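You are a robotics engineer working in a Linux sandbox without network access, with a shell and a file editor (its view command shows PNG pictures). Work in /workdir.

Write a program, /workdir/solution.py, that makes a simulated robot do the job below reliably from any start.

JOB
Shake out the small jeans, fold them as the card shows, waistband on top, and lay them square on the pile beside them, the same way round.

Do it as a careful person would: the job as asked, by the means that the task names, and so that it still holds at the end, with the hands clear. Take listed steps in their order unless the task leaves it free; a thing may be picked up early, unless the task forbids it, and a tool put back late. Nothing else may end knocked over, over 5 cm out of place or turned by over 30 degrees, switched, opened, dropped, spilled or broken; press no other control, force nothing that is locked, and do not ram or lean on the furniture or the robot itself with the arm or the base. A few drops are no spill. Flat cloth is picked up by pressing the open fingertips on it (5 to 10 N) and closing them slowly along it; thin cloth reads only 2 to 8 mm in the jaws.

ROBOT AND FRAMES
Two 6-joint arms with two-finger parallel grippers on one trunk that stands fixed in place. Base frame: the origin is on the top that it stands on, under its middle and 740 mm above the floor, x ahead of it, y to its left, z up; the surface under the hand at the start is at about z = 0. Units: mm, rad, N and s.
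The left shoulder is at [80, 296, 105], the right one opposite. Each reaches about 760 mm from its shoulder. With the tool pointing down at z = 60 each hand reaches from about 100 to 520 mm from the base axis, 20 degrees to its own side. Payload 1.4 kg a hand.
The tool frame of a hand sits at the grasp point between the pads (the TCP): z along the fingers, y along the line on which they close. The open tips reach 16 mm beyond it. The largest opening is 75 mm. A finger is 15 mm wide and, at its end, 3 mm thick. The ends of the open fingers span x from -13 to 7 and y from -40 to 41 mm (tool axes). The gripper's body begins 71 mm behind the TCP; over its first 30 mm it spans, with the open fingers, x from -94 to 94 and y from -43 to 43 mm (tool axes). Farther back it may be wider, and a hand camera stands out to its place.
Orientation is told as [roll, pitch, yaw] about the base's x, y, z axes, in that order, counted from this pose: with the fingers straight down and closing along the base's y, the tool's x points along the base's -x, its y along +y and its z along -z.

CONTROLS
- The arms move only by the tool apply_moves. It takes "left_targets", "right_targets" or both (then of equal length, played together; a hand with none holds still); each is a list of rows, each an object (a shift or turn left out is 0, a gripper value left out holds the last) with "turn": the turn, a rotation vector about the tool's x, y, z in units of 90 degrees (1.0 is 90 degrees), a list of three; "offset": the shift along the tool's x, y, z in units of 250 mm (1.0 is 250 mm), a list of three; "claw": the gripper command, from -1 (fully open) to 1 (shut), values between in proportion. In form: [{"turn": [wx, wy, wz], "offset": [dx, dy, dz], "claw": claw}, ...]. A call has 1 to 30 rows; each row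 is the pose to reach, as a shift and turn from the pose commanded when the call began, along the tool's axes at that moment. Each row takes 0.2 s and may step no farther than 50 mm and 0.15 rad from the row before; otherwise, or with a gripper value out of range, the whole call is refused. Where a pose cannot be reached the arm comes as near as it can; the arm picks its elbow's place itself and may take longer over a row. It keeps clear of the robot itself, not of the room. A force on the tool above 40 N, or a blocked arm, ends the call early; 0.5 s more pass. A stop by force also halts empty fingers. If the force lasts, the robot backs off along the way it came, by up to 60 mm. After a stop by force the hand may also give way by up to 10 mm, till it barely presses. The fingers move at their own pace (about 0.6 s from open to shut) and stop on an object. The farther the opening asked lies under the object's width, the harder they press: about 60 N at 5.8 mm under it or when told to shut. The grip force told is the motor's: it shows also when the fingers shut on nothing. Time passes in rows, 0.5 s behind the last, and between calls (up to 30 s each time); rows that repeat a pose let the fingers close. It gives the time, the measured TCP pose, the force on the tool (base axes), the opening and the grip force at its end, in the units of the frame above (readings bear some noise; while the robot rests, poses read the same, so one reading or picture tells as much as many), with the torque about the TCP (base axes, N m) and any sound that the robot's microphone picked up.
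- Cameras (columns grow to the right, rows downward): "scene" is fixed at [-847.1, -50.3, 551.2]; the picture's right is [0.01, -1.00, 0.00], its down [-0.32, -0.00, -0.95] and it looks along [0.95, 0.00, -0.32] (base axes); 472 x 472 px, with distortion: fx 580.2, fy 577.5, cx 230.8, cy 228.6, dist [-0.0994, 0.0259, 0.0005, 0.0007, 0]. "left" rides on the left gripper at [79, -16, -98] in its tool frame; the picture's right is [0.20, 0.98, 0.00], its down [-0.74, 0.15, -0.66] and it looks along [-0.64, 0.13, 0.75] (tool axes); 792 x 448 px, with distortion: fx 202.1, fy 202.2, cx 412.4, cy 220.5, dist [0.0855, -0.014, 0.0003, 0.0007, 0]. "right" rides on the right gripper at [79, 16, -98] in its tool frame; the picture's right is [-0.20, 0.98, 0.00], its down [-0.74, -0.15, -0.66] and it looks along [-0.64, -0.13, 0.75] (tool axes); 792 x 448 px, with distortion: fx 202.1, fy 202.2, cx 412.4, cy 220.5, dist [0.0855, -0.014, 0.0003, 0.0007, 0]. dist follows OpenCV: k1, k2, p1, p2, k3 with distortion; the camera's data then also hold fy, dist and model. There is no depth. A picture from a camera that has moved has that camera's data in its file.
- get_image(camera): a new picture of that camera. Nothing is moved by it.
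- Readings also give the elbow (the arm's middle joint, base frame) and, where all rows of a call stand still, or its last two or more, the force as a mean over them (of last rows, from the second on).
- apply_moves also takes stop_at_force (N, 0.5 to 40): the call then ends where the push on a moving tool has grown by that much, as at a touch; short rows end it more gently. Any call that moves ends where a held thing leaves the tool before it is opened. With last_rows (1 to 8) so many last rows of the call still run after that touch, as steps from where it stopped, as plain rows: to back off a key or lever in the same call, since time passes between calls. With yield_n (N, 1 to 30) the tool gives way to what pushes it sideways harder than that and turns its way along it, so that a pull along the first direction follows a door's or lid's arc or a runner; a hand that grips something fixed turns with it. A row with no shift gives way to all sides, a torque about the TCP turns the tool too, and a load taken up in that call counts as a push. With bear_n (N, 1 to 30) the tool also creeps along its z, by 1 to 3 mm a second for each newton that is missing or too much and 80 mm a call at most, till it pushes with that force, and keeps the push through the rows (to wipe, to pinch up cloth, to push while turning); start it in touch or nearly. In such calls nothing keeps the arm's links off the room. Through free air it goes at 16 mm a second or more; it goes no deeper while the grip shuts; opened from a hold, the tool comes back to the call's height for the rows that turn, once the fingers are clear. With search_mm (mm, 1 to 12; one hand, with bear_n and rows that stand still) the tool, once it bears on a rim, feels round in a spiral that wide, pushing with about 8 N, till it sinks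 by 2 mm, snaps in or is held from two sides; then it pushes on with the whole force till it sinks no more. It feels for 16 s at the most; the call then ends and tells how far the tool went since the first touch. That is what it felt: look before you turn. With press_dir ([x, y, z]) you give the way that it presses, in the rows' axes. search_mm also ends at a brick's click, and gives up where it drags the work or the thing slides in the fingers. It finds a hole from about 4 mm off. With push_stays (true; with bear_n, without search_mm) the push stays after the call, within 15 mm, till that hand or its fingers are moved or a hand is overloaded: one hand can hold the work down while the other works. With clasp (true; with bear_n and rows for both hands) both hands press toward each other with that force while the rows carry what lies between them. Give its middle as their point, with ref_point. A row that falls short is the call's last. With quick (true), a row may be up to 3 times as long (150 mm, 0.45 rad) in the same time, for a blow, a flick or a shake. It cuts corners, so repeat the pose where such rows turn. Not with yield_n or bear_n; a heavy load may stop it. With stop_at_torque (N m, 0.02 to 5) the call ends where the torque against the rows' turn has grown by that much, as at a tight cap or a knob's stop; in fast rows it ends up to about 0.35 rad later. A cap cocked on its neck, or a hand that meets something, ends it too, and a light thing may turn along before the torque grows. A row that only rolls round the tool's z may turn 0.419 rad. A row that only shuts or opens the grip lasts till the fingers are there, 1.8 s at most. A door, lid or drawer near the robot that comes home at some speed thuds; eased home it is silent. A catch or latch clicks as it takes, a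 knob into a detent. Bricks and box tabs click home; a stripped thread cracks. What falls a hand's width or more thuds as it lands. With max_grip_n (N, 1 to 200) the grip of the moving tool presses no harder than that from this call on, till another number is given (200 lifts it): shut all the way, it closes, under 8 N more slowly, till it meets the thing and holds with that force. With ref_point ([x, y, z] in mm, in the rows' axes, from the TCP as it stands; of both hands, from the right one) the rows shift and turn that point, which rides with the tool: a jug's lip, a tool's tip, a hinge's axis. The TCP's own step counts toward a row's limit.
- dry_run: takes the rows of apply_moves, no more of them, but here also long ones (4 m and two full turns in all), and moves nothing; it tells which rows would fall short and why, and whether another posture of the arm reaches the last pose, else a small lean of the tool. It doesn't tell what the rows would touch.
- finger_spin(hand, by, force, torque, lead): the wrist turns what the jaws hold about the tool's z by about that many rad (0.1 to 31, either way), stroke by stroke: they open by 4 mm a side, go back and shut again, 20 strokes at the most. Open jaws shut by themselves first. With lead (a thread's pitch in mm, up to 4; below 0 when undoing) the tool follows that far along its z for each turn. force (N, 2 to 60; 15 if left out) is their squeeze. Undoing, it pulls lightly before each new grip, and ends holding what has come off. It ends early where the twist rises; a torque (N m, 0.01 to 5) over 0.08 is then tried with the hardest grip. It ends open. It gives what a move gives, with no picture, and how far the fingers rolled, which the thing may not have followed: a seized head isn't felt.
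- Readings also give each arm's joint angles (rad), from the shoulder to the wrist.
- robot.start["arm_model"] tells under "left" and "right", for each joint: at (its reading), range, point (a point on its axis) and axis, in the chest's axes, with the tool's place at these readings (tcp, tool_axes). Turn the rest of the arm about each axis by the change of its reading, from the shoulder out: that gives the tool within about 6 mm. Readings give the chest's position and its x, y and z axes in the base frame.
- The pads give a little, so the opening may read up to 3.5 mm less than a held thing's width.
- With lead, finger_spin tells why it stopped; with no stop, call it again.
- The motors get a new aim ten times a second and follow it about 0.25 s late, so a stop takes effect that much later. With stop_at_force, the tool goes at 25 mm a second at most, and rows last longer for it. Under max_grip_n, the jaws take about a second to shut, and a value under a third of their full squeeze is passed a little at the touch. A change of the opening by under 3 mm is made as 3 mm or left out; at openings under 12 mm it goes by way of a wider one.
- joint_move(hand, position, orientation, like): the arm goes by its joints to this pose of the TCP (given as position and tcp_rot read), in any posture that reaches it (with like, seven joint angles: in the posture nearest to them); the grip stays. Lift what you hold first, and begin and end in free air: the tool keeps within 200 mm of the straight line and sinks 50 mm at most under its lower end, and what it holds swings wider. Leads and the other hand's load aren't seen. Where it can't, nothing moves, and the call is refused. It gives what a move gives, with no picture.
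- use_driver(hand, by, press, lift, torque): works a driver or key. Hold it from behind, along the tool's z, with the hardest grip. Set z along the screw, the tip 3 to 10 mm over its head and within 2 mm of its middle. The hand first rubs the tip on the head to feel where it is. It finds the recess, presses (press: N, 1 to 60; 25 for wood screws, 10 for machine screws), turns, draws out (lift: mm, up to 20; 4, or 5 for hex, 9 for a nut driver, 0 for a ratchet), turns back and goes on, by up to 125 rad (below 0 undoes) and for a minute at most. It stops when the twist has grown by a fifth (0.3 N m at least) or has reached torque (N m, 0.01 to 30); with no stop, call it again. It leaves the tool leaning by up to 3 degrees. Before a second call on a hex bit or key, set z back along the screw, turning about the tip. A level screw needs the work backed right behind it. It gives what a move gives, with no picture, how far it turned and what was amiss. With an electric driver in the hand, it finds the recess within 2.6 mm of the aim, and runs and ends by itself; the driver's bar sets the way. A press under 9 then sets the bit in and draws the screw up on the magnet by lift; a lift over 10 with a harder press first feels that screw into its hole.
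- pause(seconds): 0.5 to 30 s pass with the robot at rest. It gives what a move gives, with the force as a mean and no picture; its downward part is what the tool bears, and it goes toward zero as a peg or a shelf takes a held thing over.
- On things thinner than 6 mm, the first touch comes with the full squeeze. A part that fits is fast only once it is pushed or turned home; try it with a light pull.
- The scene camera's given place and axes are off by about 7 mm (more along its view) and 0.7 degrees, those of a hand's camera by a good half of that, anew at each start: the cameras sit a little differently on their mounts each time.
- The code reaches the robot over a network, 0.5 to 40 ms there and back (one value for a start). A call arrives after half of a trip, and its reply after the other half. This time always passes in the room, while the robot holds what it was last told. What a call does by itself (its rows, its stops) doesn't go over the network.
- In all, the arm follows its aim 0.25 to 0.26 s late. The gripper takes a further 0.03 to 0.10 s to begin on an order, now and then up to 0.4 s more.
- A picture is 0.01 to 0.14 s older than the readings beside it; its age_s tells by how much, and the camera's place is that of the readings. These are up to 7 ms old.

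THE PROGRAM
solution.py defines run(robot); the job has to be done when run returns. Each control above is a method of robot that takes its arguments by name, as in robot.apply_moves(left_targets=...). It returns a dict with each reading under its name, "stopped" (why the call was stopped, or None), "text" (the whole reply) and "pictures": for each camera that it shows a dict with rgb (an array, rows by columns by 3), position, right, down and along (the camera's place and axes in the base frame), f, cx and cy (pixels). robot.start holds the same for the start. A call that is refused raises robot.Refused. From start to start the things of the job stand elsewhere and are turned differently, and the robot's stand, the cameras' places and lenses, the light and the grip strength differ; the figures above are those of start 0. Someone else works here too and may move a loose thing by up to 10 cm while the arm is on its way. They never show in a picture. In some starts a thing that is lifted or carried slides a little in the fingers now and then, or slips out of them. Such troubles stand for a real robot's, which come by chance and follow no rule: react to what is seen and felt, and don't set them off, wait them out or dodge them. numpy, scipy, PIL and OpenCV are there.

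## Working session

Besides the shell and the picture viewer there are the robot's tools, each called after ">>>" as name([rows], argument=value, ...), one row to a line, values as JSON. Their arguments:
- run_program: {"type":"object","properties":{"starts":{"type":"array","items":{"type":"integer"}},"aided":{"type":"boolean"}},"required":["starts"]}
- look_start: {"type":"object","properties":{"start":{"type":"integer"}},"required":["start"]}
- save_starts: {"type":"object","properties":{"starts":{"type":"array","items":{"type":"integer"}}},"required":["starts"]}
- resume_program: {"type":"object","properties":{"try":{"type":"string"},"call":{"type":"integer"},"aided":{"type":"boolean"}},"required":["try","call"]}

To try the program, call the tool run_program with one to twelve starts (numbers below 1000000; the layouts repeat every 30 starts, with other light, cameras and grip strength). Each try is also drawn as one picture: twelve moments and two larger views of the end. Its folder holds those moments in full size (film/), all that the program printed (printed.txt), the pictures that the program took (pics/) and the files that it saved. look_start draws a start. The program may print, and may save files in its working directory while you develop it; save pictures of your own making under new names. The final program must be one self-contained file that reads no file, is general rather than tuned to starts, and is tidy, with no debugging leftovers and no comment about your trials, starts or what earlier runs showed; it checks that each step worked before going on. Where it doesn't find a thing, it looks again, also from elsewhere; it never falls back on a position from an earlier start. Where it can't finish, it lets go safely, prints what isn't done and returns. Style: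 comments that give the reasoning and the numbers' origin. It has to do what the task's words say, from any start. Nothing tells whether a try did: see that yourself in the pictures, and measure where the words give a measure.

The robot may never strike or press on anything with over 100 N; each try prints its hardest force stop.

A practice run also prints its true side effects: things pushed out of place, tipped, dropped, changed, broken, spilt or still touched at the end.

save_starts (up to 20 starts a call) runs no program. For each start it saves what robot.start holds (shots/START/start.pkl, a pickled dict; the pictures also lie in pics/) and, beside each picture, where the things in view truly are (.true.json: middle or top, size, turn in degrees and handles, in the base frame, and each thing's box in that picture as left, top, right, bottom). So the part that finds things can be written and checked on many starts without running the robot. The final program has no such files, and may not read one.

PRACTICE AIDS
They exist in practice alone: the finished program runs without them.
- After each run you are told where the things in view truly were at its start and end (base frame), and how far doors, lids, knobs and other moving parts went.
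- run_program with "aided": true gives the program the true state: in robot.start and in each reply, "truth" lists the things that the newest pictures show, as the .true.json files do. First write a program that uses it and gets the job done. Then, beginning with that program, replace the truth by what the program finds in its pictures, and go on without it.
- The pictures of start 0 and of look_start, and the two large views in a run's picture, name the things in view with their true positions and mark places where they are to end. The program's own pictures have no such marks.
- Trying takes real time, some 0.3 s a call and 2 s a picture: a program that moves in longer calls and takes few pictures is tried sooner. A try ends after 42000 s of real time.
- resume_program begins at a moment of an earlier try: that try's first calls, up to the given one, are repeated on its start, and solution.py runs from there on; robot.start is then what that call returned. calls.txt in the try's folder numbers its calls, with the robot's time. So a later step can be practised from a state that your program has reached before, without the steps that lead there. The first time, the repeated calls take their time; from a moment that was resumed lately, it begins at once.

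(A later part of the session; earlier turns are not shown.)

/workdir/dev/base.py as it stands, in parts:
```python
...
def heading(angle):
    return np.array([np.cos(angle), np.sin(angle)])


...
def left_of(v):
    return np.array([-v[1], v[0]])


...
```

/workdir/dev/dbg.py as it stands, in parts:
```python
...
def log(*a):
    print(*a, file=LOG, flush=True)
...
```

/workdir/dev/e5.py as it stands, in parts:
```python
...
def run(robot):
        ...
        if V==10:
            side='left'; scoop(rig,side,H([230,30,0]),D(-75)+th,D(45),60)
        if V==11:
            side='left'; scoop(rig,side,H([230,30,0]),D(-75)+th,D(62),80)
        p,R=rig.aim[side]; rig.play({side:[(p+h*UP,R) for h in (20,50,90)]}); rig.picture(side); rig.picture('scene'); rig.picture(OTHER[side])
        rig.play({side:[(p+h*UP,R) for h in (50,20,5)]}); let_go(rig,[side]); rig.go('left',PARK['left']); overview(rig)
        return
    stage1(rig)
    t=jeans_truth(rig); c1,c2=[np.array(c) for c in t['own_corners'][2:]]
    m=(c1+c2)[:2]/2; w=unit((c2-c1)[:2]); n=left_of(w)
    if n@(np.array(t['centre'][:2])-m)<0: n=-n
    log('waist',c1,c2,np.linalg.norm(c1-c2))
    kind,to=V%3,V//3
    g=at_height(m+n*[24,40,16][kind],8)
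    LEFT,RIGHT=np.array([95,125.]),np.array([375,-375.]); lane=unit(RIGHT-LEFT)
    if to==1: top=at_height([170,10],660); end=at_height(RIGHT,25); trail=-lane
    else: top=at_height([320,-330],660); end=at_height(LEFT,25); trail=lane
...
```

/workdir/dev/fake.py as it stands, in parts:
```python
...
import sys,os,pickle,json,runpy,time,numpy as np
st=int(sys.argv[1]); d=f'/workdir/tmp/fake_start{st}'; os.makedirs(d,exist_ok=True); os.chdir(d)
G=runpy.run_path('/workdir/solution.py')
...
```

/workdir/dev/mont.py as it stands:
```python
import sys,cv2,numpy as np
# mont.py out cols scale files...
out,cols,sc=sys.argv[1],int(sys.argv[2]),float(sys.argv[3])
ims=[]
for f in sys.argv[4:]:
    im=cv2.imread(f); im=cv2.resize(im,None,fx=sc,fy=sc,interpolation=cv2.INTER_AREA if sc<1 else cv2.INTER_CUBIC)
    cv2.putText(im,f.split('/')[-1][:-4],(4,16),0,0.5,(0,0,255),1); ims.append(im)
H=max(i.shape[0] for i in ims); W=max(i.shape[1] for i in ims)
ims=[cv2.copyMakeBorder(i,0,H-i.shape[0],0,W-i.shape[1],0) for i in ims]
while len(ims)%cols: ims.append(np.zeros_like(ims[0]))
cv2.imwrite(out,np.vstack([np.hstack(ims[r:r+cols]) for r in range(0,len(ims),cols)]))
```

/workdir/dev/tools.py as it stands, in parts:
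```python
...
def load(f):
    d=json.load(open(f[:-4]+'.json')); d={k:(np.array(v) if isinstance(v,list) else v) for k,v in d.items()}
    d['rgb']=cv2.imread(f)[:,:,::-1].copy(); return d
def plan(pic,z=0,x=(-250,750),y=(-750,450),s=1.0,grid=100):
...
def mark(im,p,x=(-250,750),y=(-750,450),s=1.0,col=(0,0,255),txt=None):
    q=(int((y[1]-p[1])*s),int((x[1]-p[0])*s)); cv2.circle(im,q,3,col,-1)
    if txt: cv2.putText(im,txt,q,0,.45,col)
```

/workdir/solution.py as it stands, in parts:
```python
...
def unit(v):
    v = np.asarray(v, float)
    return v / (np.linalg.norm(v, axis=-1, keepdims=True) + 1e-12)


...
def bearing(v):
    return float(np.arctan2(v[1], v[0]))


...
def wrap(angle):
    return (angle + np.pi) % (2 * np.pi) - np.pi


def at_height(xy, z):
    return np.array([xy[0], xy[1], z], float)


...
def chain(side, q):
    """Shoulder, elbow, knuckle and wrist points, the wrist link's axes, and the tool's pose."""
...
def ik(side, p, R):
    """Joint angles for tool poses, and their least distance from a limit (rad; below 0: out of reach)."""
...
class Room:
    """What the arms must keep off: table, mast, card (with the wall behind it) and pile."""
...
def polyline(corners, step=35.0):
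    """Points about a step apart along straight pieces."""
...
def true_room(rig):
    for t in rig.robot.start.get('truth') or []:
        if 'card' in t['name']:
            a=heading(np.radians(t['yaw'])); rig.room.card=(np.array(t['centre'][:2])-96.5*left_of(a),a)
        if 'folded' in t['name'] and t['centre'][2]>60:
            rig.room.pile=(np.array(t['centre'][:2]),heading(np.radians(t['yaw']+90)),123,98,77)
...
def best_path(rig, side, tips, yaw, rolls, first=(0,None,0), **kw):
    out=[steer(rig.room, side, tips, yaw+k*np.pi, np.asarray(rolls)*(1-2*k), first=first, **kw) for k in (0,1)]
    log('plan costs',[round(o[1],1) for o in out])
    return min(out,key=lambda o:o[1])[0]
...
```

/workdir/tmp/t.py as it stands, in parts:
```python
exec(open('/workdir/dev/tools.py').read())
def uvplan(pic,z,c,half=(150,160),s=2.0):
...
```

```bash
cd /workdir && cat > dev/last.py <<'E'
# last.py RUNPREFIX [k] [starts...] : plan views of the k-th logged 'right' overview picture of each start
exec(open('/workdir/dev/tools.py').read())
import re
pre=sys.argv[1]; idx=int(sys.argv[2]) if len(sys.argv)>2 else -1; only=sys.argv[3:]
X=(-20,540);Y=(-560,260);S=0.52
ims=[]
for d in sorted(glob.glob(f'/workdir/runs/{pre}_start*'),key=lambda d:int(re.findall(r'start(\d+)',d)[0])):
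    if only and re.findall(r'start(\d+)',d)[0] not in only: continue
    fs=sorted(glob.glob(d+'/pics/*right.png'))[1:]
    L=[l for l in open(d+'/log.txt') if 'pic right' in l]
    try: f=fs[idx]; l=L[idx]
    except IndexError: continue
    im=plan(load(f),z=10,x=X,y=Y,s=S,grid=0)
    if '{' in l:
        t=eval(l[l.index('{'):])
        for q,c in zip(t['own_corners']+[t['neck']],[(0,255,0),(0,255,0),(0,0,255),(0,0,255),(0,255,255)]): mark(im,q,X,Y,S,c)
    cv2.putText(im,d.split('_',1)[1],(5,20),0,.6,(0,0,255),2); ims.append(im)
C=3
while len(ims)%C: ims.append(ims[0]*0)
cv2.imwrite('/workdir/tmp/'+os.environ.get('O','a')+'.png',np.vstack([np.hstack(ims[r:r+C]) for r in range(0,len(ims),C)]))
E
python3 dev/last.py 008 0 0 31 62 94 125 156 187 218 249; O=b python3 dev/last.py 008 1 0 31 62 94 125 156 187 218 249; cut -c1-220 runs/008_start94/log.txt | sed 's/| l tip[^|]*//'
```

```text
1 move t 1.6 wall 1 | r tip [396, -296, 106] F [-0.1, 0.0, 0.1] w 75.0 
plan costs [26.2, 508.1]
2 move t 3.7 wall 3 | r tip [286, -141, 105] F [2.1, 0.1, 0.1] w 75.0 
3 move t 8.0 wall 64 | r tip [285, -140, 7] F [0.6, 1.2, 4.4] w 5.7 
   dq [-0.007  0.014  0.006 -0.008  0.023 -0.008] [0.01, -0.02, -0.05]
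4 move t 13.5 wall 171 | r tip [192, -97, 639] F [0.3, -0.3, -3.0] w 5.5 
5 move t 17.2 wall 228 | r tip [195, -105, 636] F [-0.6, 0.0, -3.7] w 5.5 
6 move t 22.8 wall 316 | r tip [372, -359, 33] F [0.0, 0.4, 0.9] w 5.5 
7 move t 24.5 wall 341 | r tip [369, -357, 115] F [-1.2, 0.1, -0.8] w 49.7 
8 move t 28.0 wall 347 | r tip [278, -219, 282] F [1.3, -0.9, 1.3] w 74.8 
9 pic right {'top_z': 54.0, 'own_corners': [[148.0, -400.0, 10.0], [371.0, -395.0, 2.0], [290.0, -119.0, 16.0], [97.0, -46.0, 10.0]], 'neck': [212.0, -79.0, 21.0], 'lies_open': 0.43}
10 pic scene {'top_z': 54.0, 'own_corners': [[148.0, -400.0, 10.0], [371.0, -395.0, 2.0], [290.0, -119.0, 16.0], [97.0, -46.0, 10.0]], 'neck': [212.0, -79.0, 21.0], 'lies_open': 0.43}
waist [ 290. -119.   16.] [ 97. -46.  10.] 206.43158673032573
plan costs [57.6, 104.5]
11 move t 35.1 wall 355 | r tip [197, -167, 157] F [0.1, -0.4, 0.7] w 74.8 
12 move t 39.4 wall 358 | r tip [187, -106, 102] F [0.0, -1.7, -0.2] w 74.8 
13 move t 44.5 wall 469 | r tip [180, -118, 9] F [-0.5, -0.6, 11.2] w 11.3 
   dq [ 0.005  0.023  0.018 -0.054 -0.027 -0.001] [-0.12, 0.11, -0.03]
14 move t 49.6 wall 618 | r tip [183, -58, 418] F [0.1, 0.8, -1.3] w 9.9  right hand out of reach, approached as far as the arm can: row 22 (row 22: joint 4 at its end (1
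15 move t 50.4 wall 636 | r tip [154, -24, 438] F [1.7, 0.1, -0.6] w 9.9 
16 pic scene {'top_z': 521.0, 'own_corners': [[157.0, 81.0, 181.0], [167.0, -159.0, 2.0], [147.0, -86.0, 340.0], [210.0, 6.0, 505.0]], 'neck': [158.0, -48.0, 424.0], 'lies_open': 0.14}
17 move t 53.8 wall 699 | r tip [152, -22, 441] F [-0.5, -0.3, -3.4] w 9.9 
18 pic scene {'top_z': 523.0, 'own_corners': [[212.0, 39.0, 174.0], [120.0, -101.0, 2.0], [131.0, -88.0, 345.0], [207.0, 8.0, 507.0]], 'neck': [155.0, -46.0, 426.0], 'lies_open': 0.11}
19 pic left {'top_z': 523.0, 'own_corners': [[210.0, 41.0, 174.0], [120.0, -100.0, 2.0], [133.0, -87.0, 344.0], [207.0, 8.0, 507.0]], 'neck': [155.0, -46.0, 426.0], 'lies_open': 0.11}
20 move t 59.0 wall 810 | r tip [569, -504, 304] F [-0.6, 0.8, -3.0] w 9.1  right hand out of reach, approached as far as the arm can: row 23 (row 23: the arm can't take 
21 move t 60.8 wall 839 | r tip [502, -485, 377] F [-0.8, 1.2, -0.4] w 50.3 
22 move t 65.7 wall 844 | r tip [346, -291, 359] F [-0.2, 1.0, 0.7] w 75.0 
23 pic right {'top_z': 121.0, 'own_corners': [[571.0, -405.0, 81.0], [352.0, -210.0, 2.0], [645.0, -616.0, 12.0], [698.0, -488.0, 29.0]], 'neck': [678.0, -541.0, 19.0], 'lies_open': 0.38}
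24 pic scene {'top_z': 121.0, 'own_corners': [[571.0, -405.0, 81.0], [352.0, -210.0, 2.0], [645.0, -616.0, 12.0], [698.0, -488.0, 29.0]], 'neck': [678.0, -541.0, 19.0], 'lies_open': 0.38}
```

View /workdir/tmp/a.png

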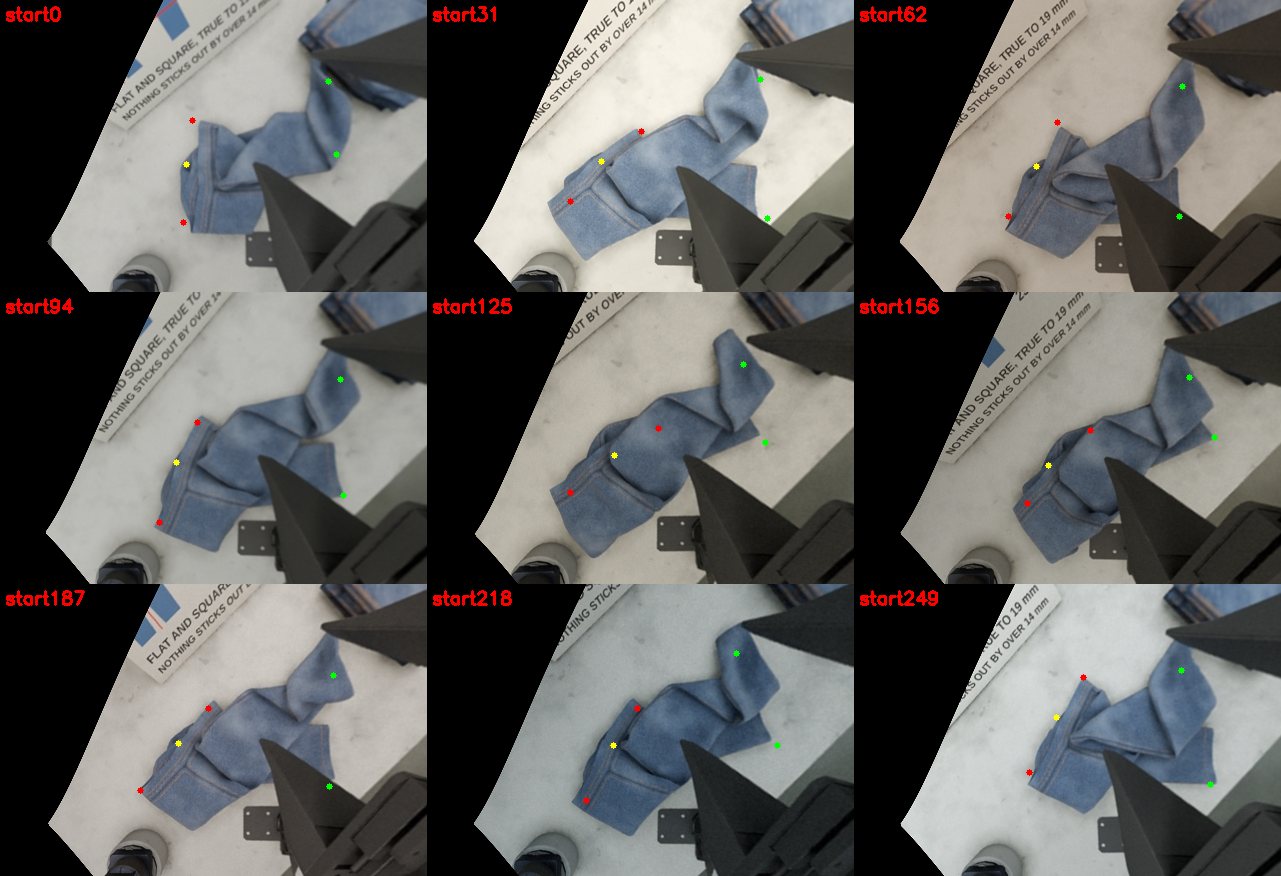

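View /workdir/tmp/b.png

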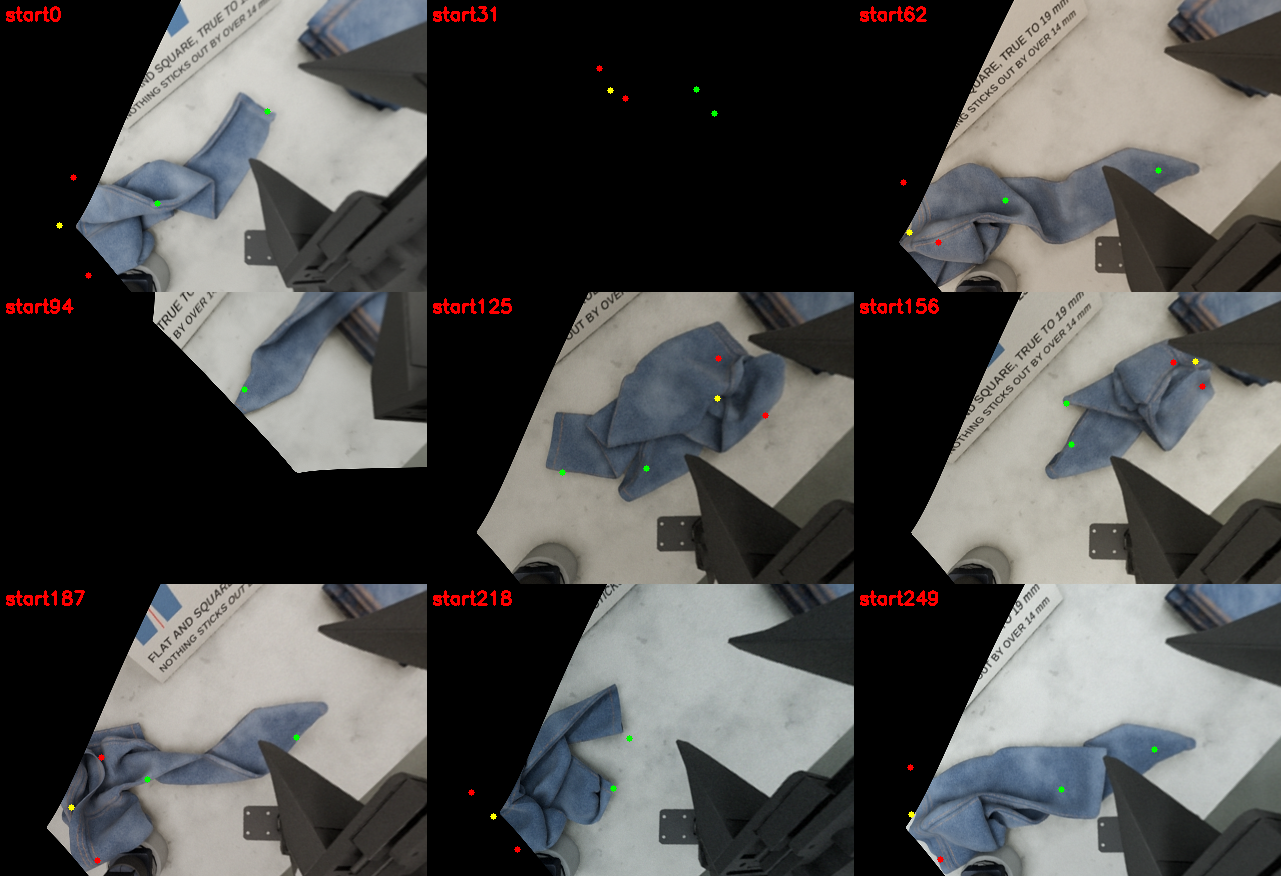

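```bash
cd /workdir && grep -h "reach" runs/008_start*/log.txt | sed 's/| l tip[^|]*//' | cut -c1-520 | head -12; grep -c reach runs/008_start*/log.txt; for s in 0 62 125 187 249; do echo $s; grep "pic\|waist\|costs" runs/008_start$s/log.txt | sed -n '5,8p' | cut -c1-200; done
```

```text
19 move t 59.1 wall 906 | r tip [96, 123, 46] F [0.9, 1.9, 0.0] w 50.0  right hand out of reach, approached as far as the arm can: row 3 (row 3: the arm would meet the other arm; short by 4.0 mm and 0.0 rad)
13 move t 49.2 wall 838 | r tip [170, 20, 622] F [1.1, -0.1, -3.1] w 11.8  right hand out of reach, approached as far as the arm can: row 28 (row 28: the arm is stretched; short by 8.0 mm and 0.017 rad)
17 move t 51.6 wall 792 | r tip [97, 123, 56] F [0.2, 0.0, -0.7] w 50.2  right hand out of reach, approached as far as the arm can: row 4 (row 4: the arm would meet the other arm; short by 28.0 mm and 0.0 rad)
13 move t 45.1 wall 656 | r tip [322, -324, 641] F [-0.4, 0.0, -1.6] w 11.8  right hand out of reach, approached as far as the arm can: row 26 (row 26: the arm can't take that pose from this posture; short by 9.0 mm and 0.017 rad)
17 move t 53.6 wall 768 | r tip [328, -331, 609] F [1.1, -1.4, -1.2] w 10.3  right hand out of reach, approached as far as the arm can: row 1 (row 1: joint 4 at its end (1 is at the shoulder); short by 25.0 mm and 0.0 rad)
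20 move t 54.9 wall 798 | r tip [286, -244, 493] F [-0.7, -0.3, -2.6] w 10.3  right hand out of reach, approached as far as the arm can: row 4 (row 4: joint 4 at its end (1 is at the shoulder); short by 33.0 mm and 0.07 rad)
21 move t 56.3 wall 815 | r tip [284, -245, 497] F [0.1, 0.0, -0.3] w 50.2  right hand out of reach, approached as far as the arm can: row 3 (row 3: joint 4 at its end (1 is at the shoulder); short by 30.0 mm and 0.0 rad)
22 move t 57.4 wall 830 | r tip [284, -243, 476] F [-0.4, 0.7, -0.1] w 75.1  right hand out of reach, approached as far as the arm can: row 3 (row 3: joint 4 at its end (1 is at the shoulder); short by 19.0 mm and 0.122 rad)
23 move t 58.1 wall 830 | r tip [282, -242, 476] F [0.4, -0.1, 0.0] w 75.1  right hand out of reach, approached as far as the arm can: row 1 (row 1: joint 4 at its end (1 is at the shoulder); short by 8.0 mm and 0.105 rad)
14 move t 50.8 wall 692 | r tip [323, -326, 639] F [-0.3, 0.8, -2.7] w 7.8  right hand out of reach, approached as far as the arm can: row 24 (row 24: the arm can't take that pose from this posture; short by 6.0 mm and 0.0 rad)
14 move t 49.6 wall 618 | r tip [183, -58, 418] F [0.1, 0.8, -1.3] w 9.9  right hand out of reach, approached as far as the arm can: row 22 (row 22: joint 4 at its end (1 is at the shoulder); short by 12.0 mm and 0.052 rad)
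20 move t 59.0 wall 810 | r tip [569, -504, 304] F [-0.6, 0.8, -3.0] w 9.1  right hand out of reach, approached as far as the arm can: row 23 (row 23: the arm can't take that pose from this posture; short by 24.0 mm and 0.052 rad)
runs/008_start0/log.txt:1
runs/008_start125/log.txt:0
runs/008_start156/log.txt:1
runs/008_start187/log.txt:0
runs/008_start218/log.txt:1
runs/008_start249/log.txt:1
runs/008_start287/log.txt:0
runs/008_start31/log.txt:5
runs/008_start317/log.txt:0
runs/008_start347/log.txt:0
runs/008_start62/log.txt:1
runs/008_start94/log.txt:2
0
plan costs [1804.9, 106.1]
14 pic scene {'top_z': 691.0, 'own_corners': [[368.0, -338.0, 337.0], [381.0, -388.0, 93.0], [231.0, -312.0, 674.0], [239.0, -301.0, 582.0]], 'neck': [304.0, -314.0, 663.0], 'lies_open': 0.12}
16 pic scene {'top_z': 697.0, 'own_corners': [[349.0, -335.0, 339.0], [314.0, -421.0, 95.0], [230.0, -311.0, 677.0], [235.0, -307.0, 587.0]], 'neck': [303.0, -315.0, 668.0], 'lies_open': 0.12}
17 pic left {'top_z': 697.0, 'own_corners': [[350.0, -334.0, 339.0], [316.0, -420.0, 95.0], [230.0, -311.0, 677.0], [235.0, -307.0, 587.0]], 'neck': [303.0, -315.0, 668.0], 'lies_open': 0.12}
62
plan costs [1755.3, 89.6]
15 pic scene {'top_z': 660.0, 'own_corners': [[295.0, -322.0, 311.0], [264.0, -417.0, 88.0], [366.0, -291.0, 615.0], [300.0, -324.0, 583.0]], 'neck': [308.0, -308.0, 644.0], 'lies_open': 0.14}
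17 pic scene {'top_z': 670.0, 'own_corners': [[309.0, -303.0, 318.0], [283.0, -367.0, 97.0], [366.0, -291.0, 628.0], [300.0, -324.0, 591.0]], 'neck': [307.0, -309.0, 652.0], 'lies_open': 0.11}
18 pic left {'top_z': 670.0, 'own_corners': [[308.0, -305.0, 318.0], [280.0, -368.0, 97.0], [365.0, -291.0, 628.0], [300.0, -325.0, 591.0]], 'neck': [307.0, -309.0, 652.0], 'lies_open': 0.11}
125
plan costs [52.4, 117.3]
15 pic scene {'top_z': 658.0, 'own_corners': [[156.0, 42.0, 63.0], [116.0, -20.0, 207.0], [163.0, -15.0, 574.0], [246.0, 46.0, 507.0]], 'neck': [222.0, 0.0, 488.0], 'lies_open': 0.16}
17 pic scene {'top_z': 660.0, 'own_corners': [[154.0, 18.0, 67.0], [120.0, -20.0, 208.0], [160.0, -17.0, 575.0], [241.0, 40.0, 508.0]], 'neck': [218.0, -5.0, 491.0], 'lies_open': 0.15}
18 pic left {'top_z': 660.0, 'own_corners': [[157.0, 21.0, 66.0], [125.0, -15.0, 208.0], [160.0, -17.0, 575.0], [240.0, 39.0, 508.0]], 'neck': [218.0, -6.0, 491.0], 'lies_open': 0.15}
187
plan costs [128.0, 286.3]
16 pic scene {'top_z': 705.0, 'own_corners': [[299.0, -267.0, 408.0], [301.0, -390.0, 80.0], [377.0, -369.0, 542.0], [244.0, -345.0, 704.0]], 'neck': [326.0, -356.0, 628.0], 'lies_open': 0.13}
17 pic left {'top_z': 706.0, 'own_corners': [[299.0, -267.0, 408.0], [306.0, -394.0, 80.0], [378.0, -370.0, 543.0], [244.0, -345.0, 705.0]], 'neck': [326.0, -356.0, 628.0], 'lies_open': 0.13}
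22 pic right {'top_z': 80.0, 'own_corners': [[164.0, -24.0, 5.0], [245.0, -311.0, 2.0], [207.0, 64.0, 59.0], [9.0, 73.0, 54.0]], 'neck': [111.0, 122.0, 52.0], 'lies_open': 0.37}
249
plan costs [1245.2, 85.5]
14 pic scene {'top_z': 659.0, 'own_corners': [[292.0, -362.0, 381.0], [338.0, -375.0, 95.0], [384.0, -309.0, 637.0], [351.0, -303.0, 595.0]], 'neck': [309.0, -299.0, 641.0], 'lies_open': 0.1}
15 pic left {'top_z': 659.0, 'own_corners': [[292.0, -359.0, 381.0], [345.0, -384.0, 94.0], [384.0, -309.0, 637.0], [352.0, -303.0, 595.0]], 'neck': [309.0, -299.0, 641.0], 'lies_open': 0.1}
20 pic right {'top_z': 61.0, 'own_corners': [[145.0, -139.0, 8.0], [221.0, -317.0, 3.0], [187.0, 152.0, 14.0], [11.0, 94.0, 8.0]], 'neck': [96.0, 150.0, 27.0], 'lies_open': 0.42}
```

```bash
cd /workdir && python3 dev/mont.py tmp/a.png 4 0.66 $(for s in 0 62 125 156 187 249; do ls runs/008_start$s/pics/*scene.png | sed -n '3,4p'; done)
```

```text
(no output)
```

View /workdir/tmp/a.png

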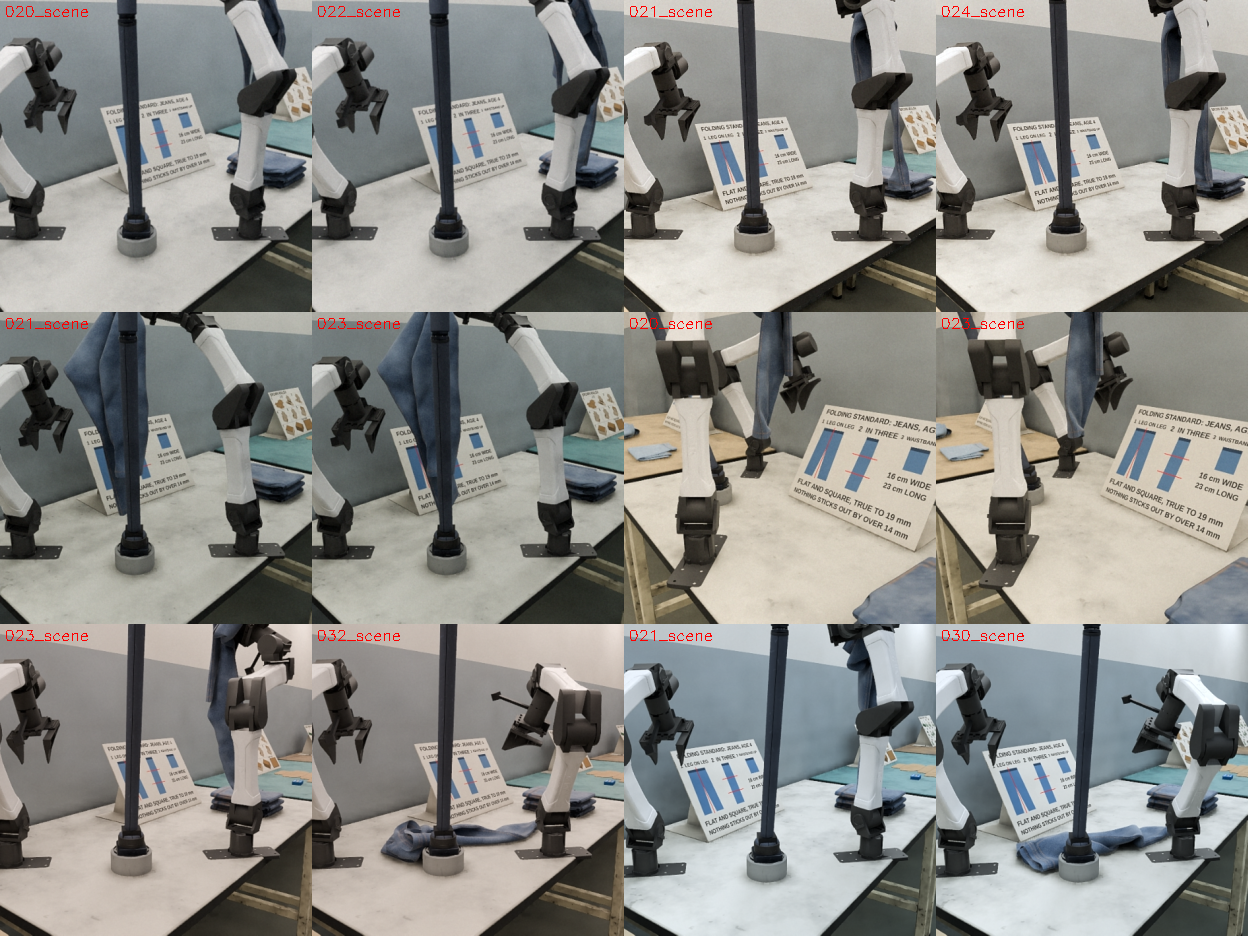

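```bash
cd /workdir
cat > tmp/t.py <<'E'
exec(open('/workdir/dev/tools.py').read())
S=0.95; X=(-200,800); Y=(-800,560)
im=np.full((int((X[1]-X[0])*S),int((Y[1]-Y[0])*S),3),255,np.uint8)
P=lambda p:(int((Y[1]-p[1])*S),int((X[1]-p[0])*S))
for g in range(-800,801,100):
    cv2.line(im,P((g,-900)),P((g,900)),(230,230,230)); cv2.line(im,P((-900,g)),P((900,g)),(230,230,230)); cv2.putText(im,str(g),P((g,555)),0,.4,(0,0,0)); cv2.putText(im,str(g),P((780,g)),0,.4,(0,0,0))
def rect(c,yaw,a,b,col):
    d=heading(np.radians(yaw)); n=left_of(d); c=np.array(c[:2])
    cv2.polylines(im,[np.array([P(c+i*a/2*d+j*b/2*n) for i,j in((1,1),(1,-1),(-1,-1),(-1,1))])],True,col)
rows=[]
for s in range(30):
    T={}
    for c in('scene','left','right'):
        for t in json.load(open(f'shots/{s}/pics/000_{c}.true.json'))['things']: T[t['name']]=t
    t=T['jeans folding card']; d=heading(np.radians(t['yaw'])); f=np.array(t['centre'][:2])-96.5*left_of(d)
    cv2.line(im,P(f-210*d),P(f+210*d),(0,0,255)); cv2.putText(im,str(s),P(f-210*d),0,.4,(0,0,200))
    if 'folded small jeans' in T: t=T['folded small jeans']; rect(t['centre'],-45,186,241,(255,0,0))
cv2.circle(im,P((0,0)),int(52*S),(0,0,0),2)
for y in(300,-300):
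    rect((60,y),0,70,200,(0,0,0)); cv2.circle(im,P((60,y)),int(40*S),(0,0,0),2)
    for r in (460,650): cv2.circle(im,P((60,y)),int(r*S),(0,160,0))
for v in(-220,460): cv2.line(im,P((v*1.414+900,-900)),P((v*1.414-900,900)),(0,0,0),2)
def jeans(c,az,col):
    d=heading(np.radians(az)); n=left_of(d)
    pts=[(0,110),(200,155),(630,165),(630,61),(215,0),(630,-61),(630,-165),(200,-155),(0,-110)]
    cv2.polylines(im,[np.array([P(np.array(c)+a*d+b*n) for a,b in pts])],True,col,2)
jeans((140,150),-78,(200,0,200)); jeans((300,-400),102,(0,160,200))
cv2.imwrite('tmp/a.png',im)
E
python3 tmp/t.py
```

```text
(no output)
```

View /workdir/tmp/a.png

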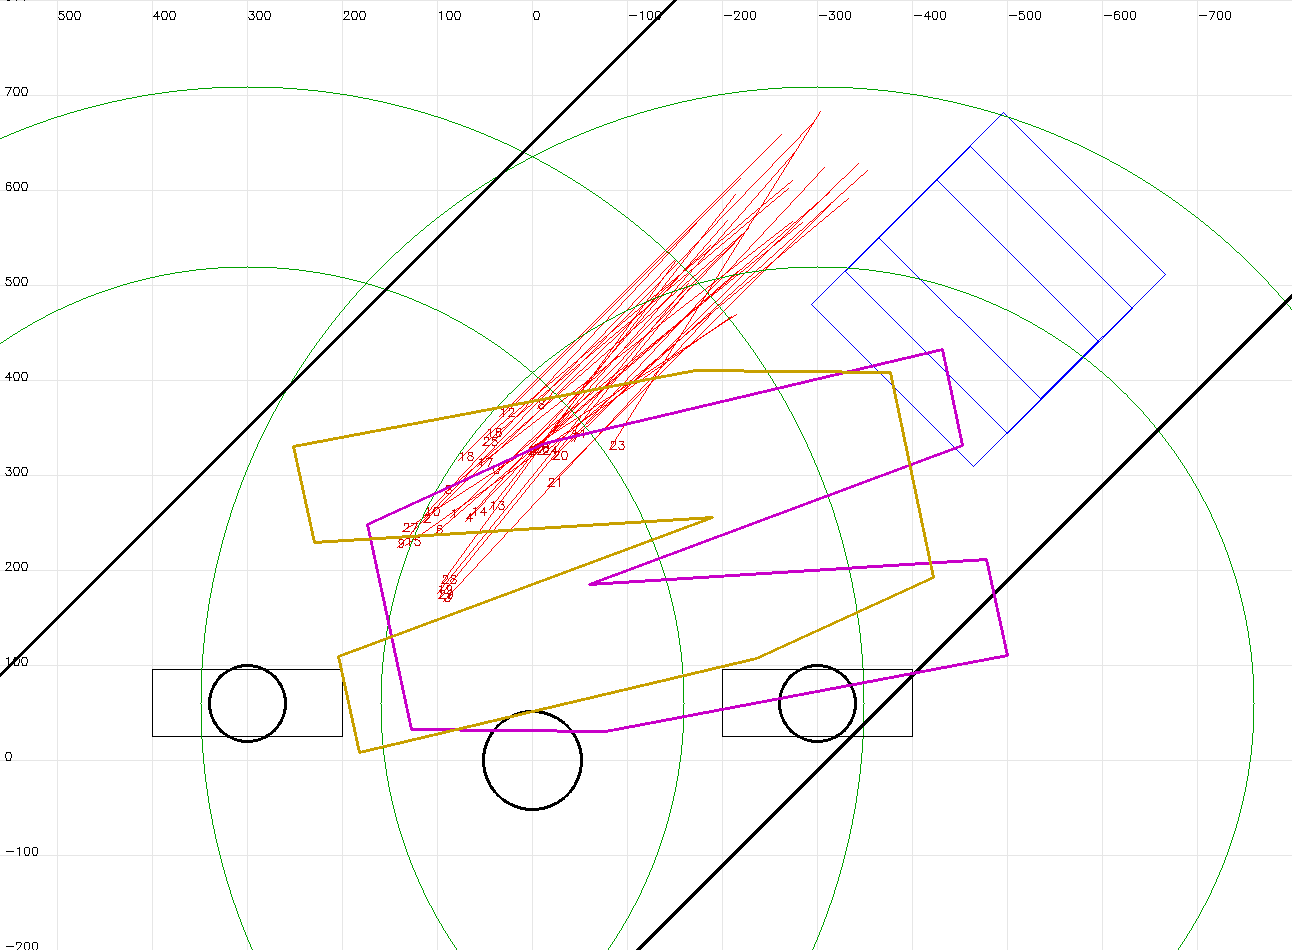

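```bash
cd /workdir && sed -n '12,15p' runs/008_start94/calls.txt | cut -c1-400; cat > tmp/t.py <<'E'
import os; os.chdir('/workdir/tmp')
exec(open('/workdir/solution.py').read())
np.set_printoptions(precision=2,suppress=True,linewidth=170)
class R: pass
def case(layout,c1,c2,cen,V):
    import json
    rig=R(); rig.room=Room(); rig.robot=R(); T={}
    for c in('scene','left','right'):
        for t in json.load(open(f'/workdir/shots/{layout}/pics/000_{c}.true.json'))['things']: T[t['name'],t['centre'][2]]=t
    rig.robot.start={'truth':list(T.values())}; true_room(rig)
    c1,c2=np.array(c1),np.array(c2); side='right'
    m=(c1+c2)[:2]/2; w=unit((c2-c1)[:2]); n=left_of(w)
    if n@(np.array(cen)-m)<0: n=-n
    kind,to=V%3,V//3
    g=at_height(m+n*[24,40,16][kind],8)
    LEFT,RIGHT=np.array([95,125.]),np.array([375,-375.]); lane=unit(RIGHT-LEFT)
    if to==1: top=at_height([170,10],660); end=at_height(RIGHT,25); trail=-lane
    else: top=at_height([320,-330],660); end=at_height(LEFT,25); trail=lane
    up=polyline([g,g+[0,0,80],at_height((g[:2]+top[:2])/2,480),top],45); down=polyline([top,end],45)[1:]
    a0=bearing(n); a1=a0+wrap(bearing(trail)-a0)
    az=np.r_[np.linspace(a0,a1,len(up)),np.full(len(down),a1)]
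    if kind==2: path=best_path(rig,side,np.vstack([up,down]),az,0.0,weights=(2,0.3,4))
    else: path=best_path(rig,side,np.vstack([up,down]),az-np.pi/2,0.3,weights=(0.3,2,4))
    for p,Rm in path[:len(up)+3]:
        q,mg=ik(side,p,Rm); sh,el,kn,*_=chain(side,q); print(p.round(),q,round(float(mg),2),round(np.linalg.norm(kn-sh)))
case(4,[290,-119,16],[97,-46,10],[230,-230],3)
E
python3 tmp/t.py
```

```text
12 39.4 s apply_moves
13 44.5 s apply_moves
14 49.6 s apply_moves
15 50.4 s apply_moves
[ 185. -105.   24.] [ 1.19 -0.09  0.75 -0.66  0.   -1.59] 0.47 261
[ 185. -105.   64.] [ 1.19 -0.12  0.61 -0.49  0.   -1.44] 0.46 292
[ 185. -105.  104.] [ 1.18 -0.12  0.45 -0.33  0.   -1.29] 0.3 325
[ 184. -100.  148.] [ 1.17 -0.13  0.28 -0.21 -0.02 -1.15] 0.17 358
[183. -96. 191.] [ 1.13 -0.2   0.16 -0.16 -0.08 -1.03] 0.13 380
[182. -92. 233.] [ 1.07 -0.24  0.03 -0.14 -0.16 -0.85] 0.11 402
[181. -88. 276.] [ 1.01 -0.25 -0.12 -0.12 -0.22 -0.6 ] 0.09 425
[179. -83. 318.] [ 0.93 -0.26 -0.26 -0.12 -0.31 -0.38] 0.09 444
[179. -79. 359.] [ 0.78 -0.25 -0.37 -0.13 -0.54 -0.33] 0.09 457
[180. -74. 400.] [ 0.61 -0.19 -0.5  -0.1  -0.85 -0.33] 0.06 472
[180. -69. 442.] [ 0.53 -0.06 -0.74 -0.01 -1.04 -0.23] -0.03 494
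[180. -63. 484.] [ 0.49  0.09 -1.06  0.05 -1.16  0.05] -0.09 512
[179. -49. 527.] [ 0.5   0.24 -1.33 -0.05 -1.24  0.46] -0.01 516
[178. -34. 570.] [ 0.53  0.09 -0.95 -0.72 -1.33  1.05] 0.05 507
[177. -19. 612.] [ 0.58  0.02 -0.65 -1.55 -1.28  1.75] 0.1 486
[174.  -5. 656.] [ 0.64  0.15 -0.99 -1.31 -1.1   1.78] 0.08 509
[185. -28. 620.] [ 0.53 -0.04 -0.63 -1.39 -1.2   1.8 ] 0.19 485
[196. -51. 585.] [ 0.42 -0.07 -0.66 -0.99 -1.28  1.49] 0.11 488
[206. -74. 549.] [ 0.31 -0.11 -0.66 -0.66 -1.27  1.09] 0.11 488
```

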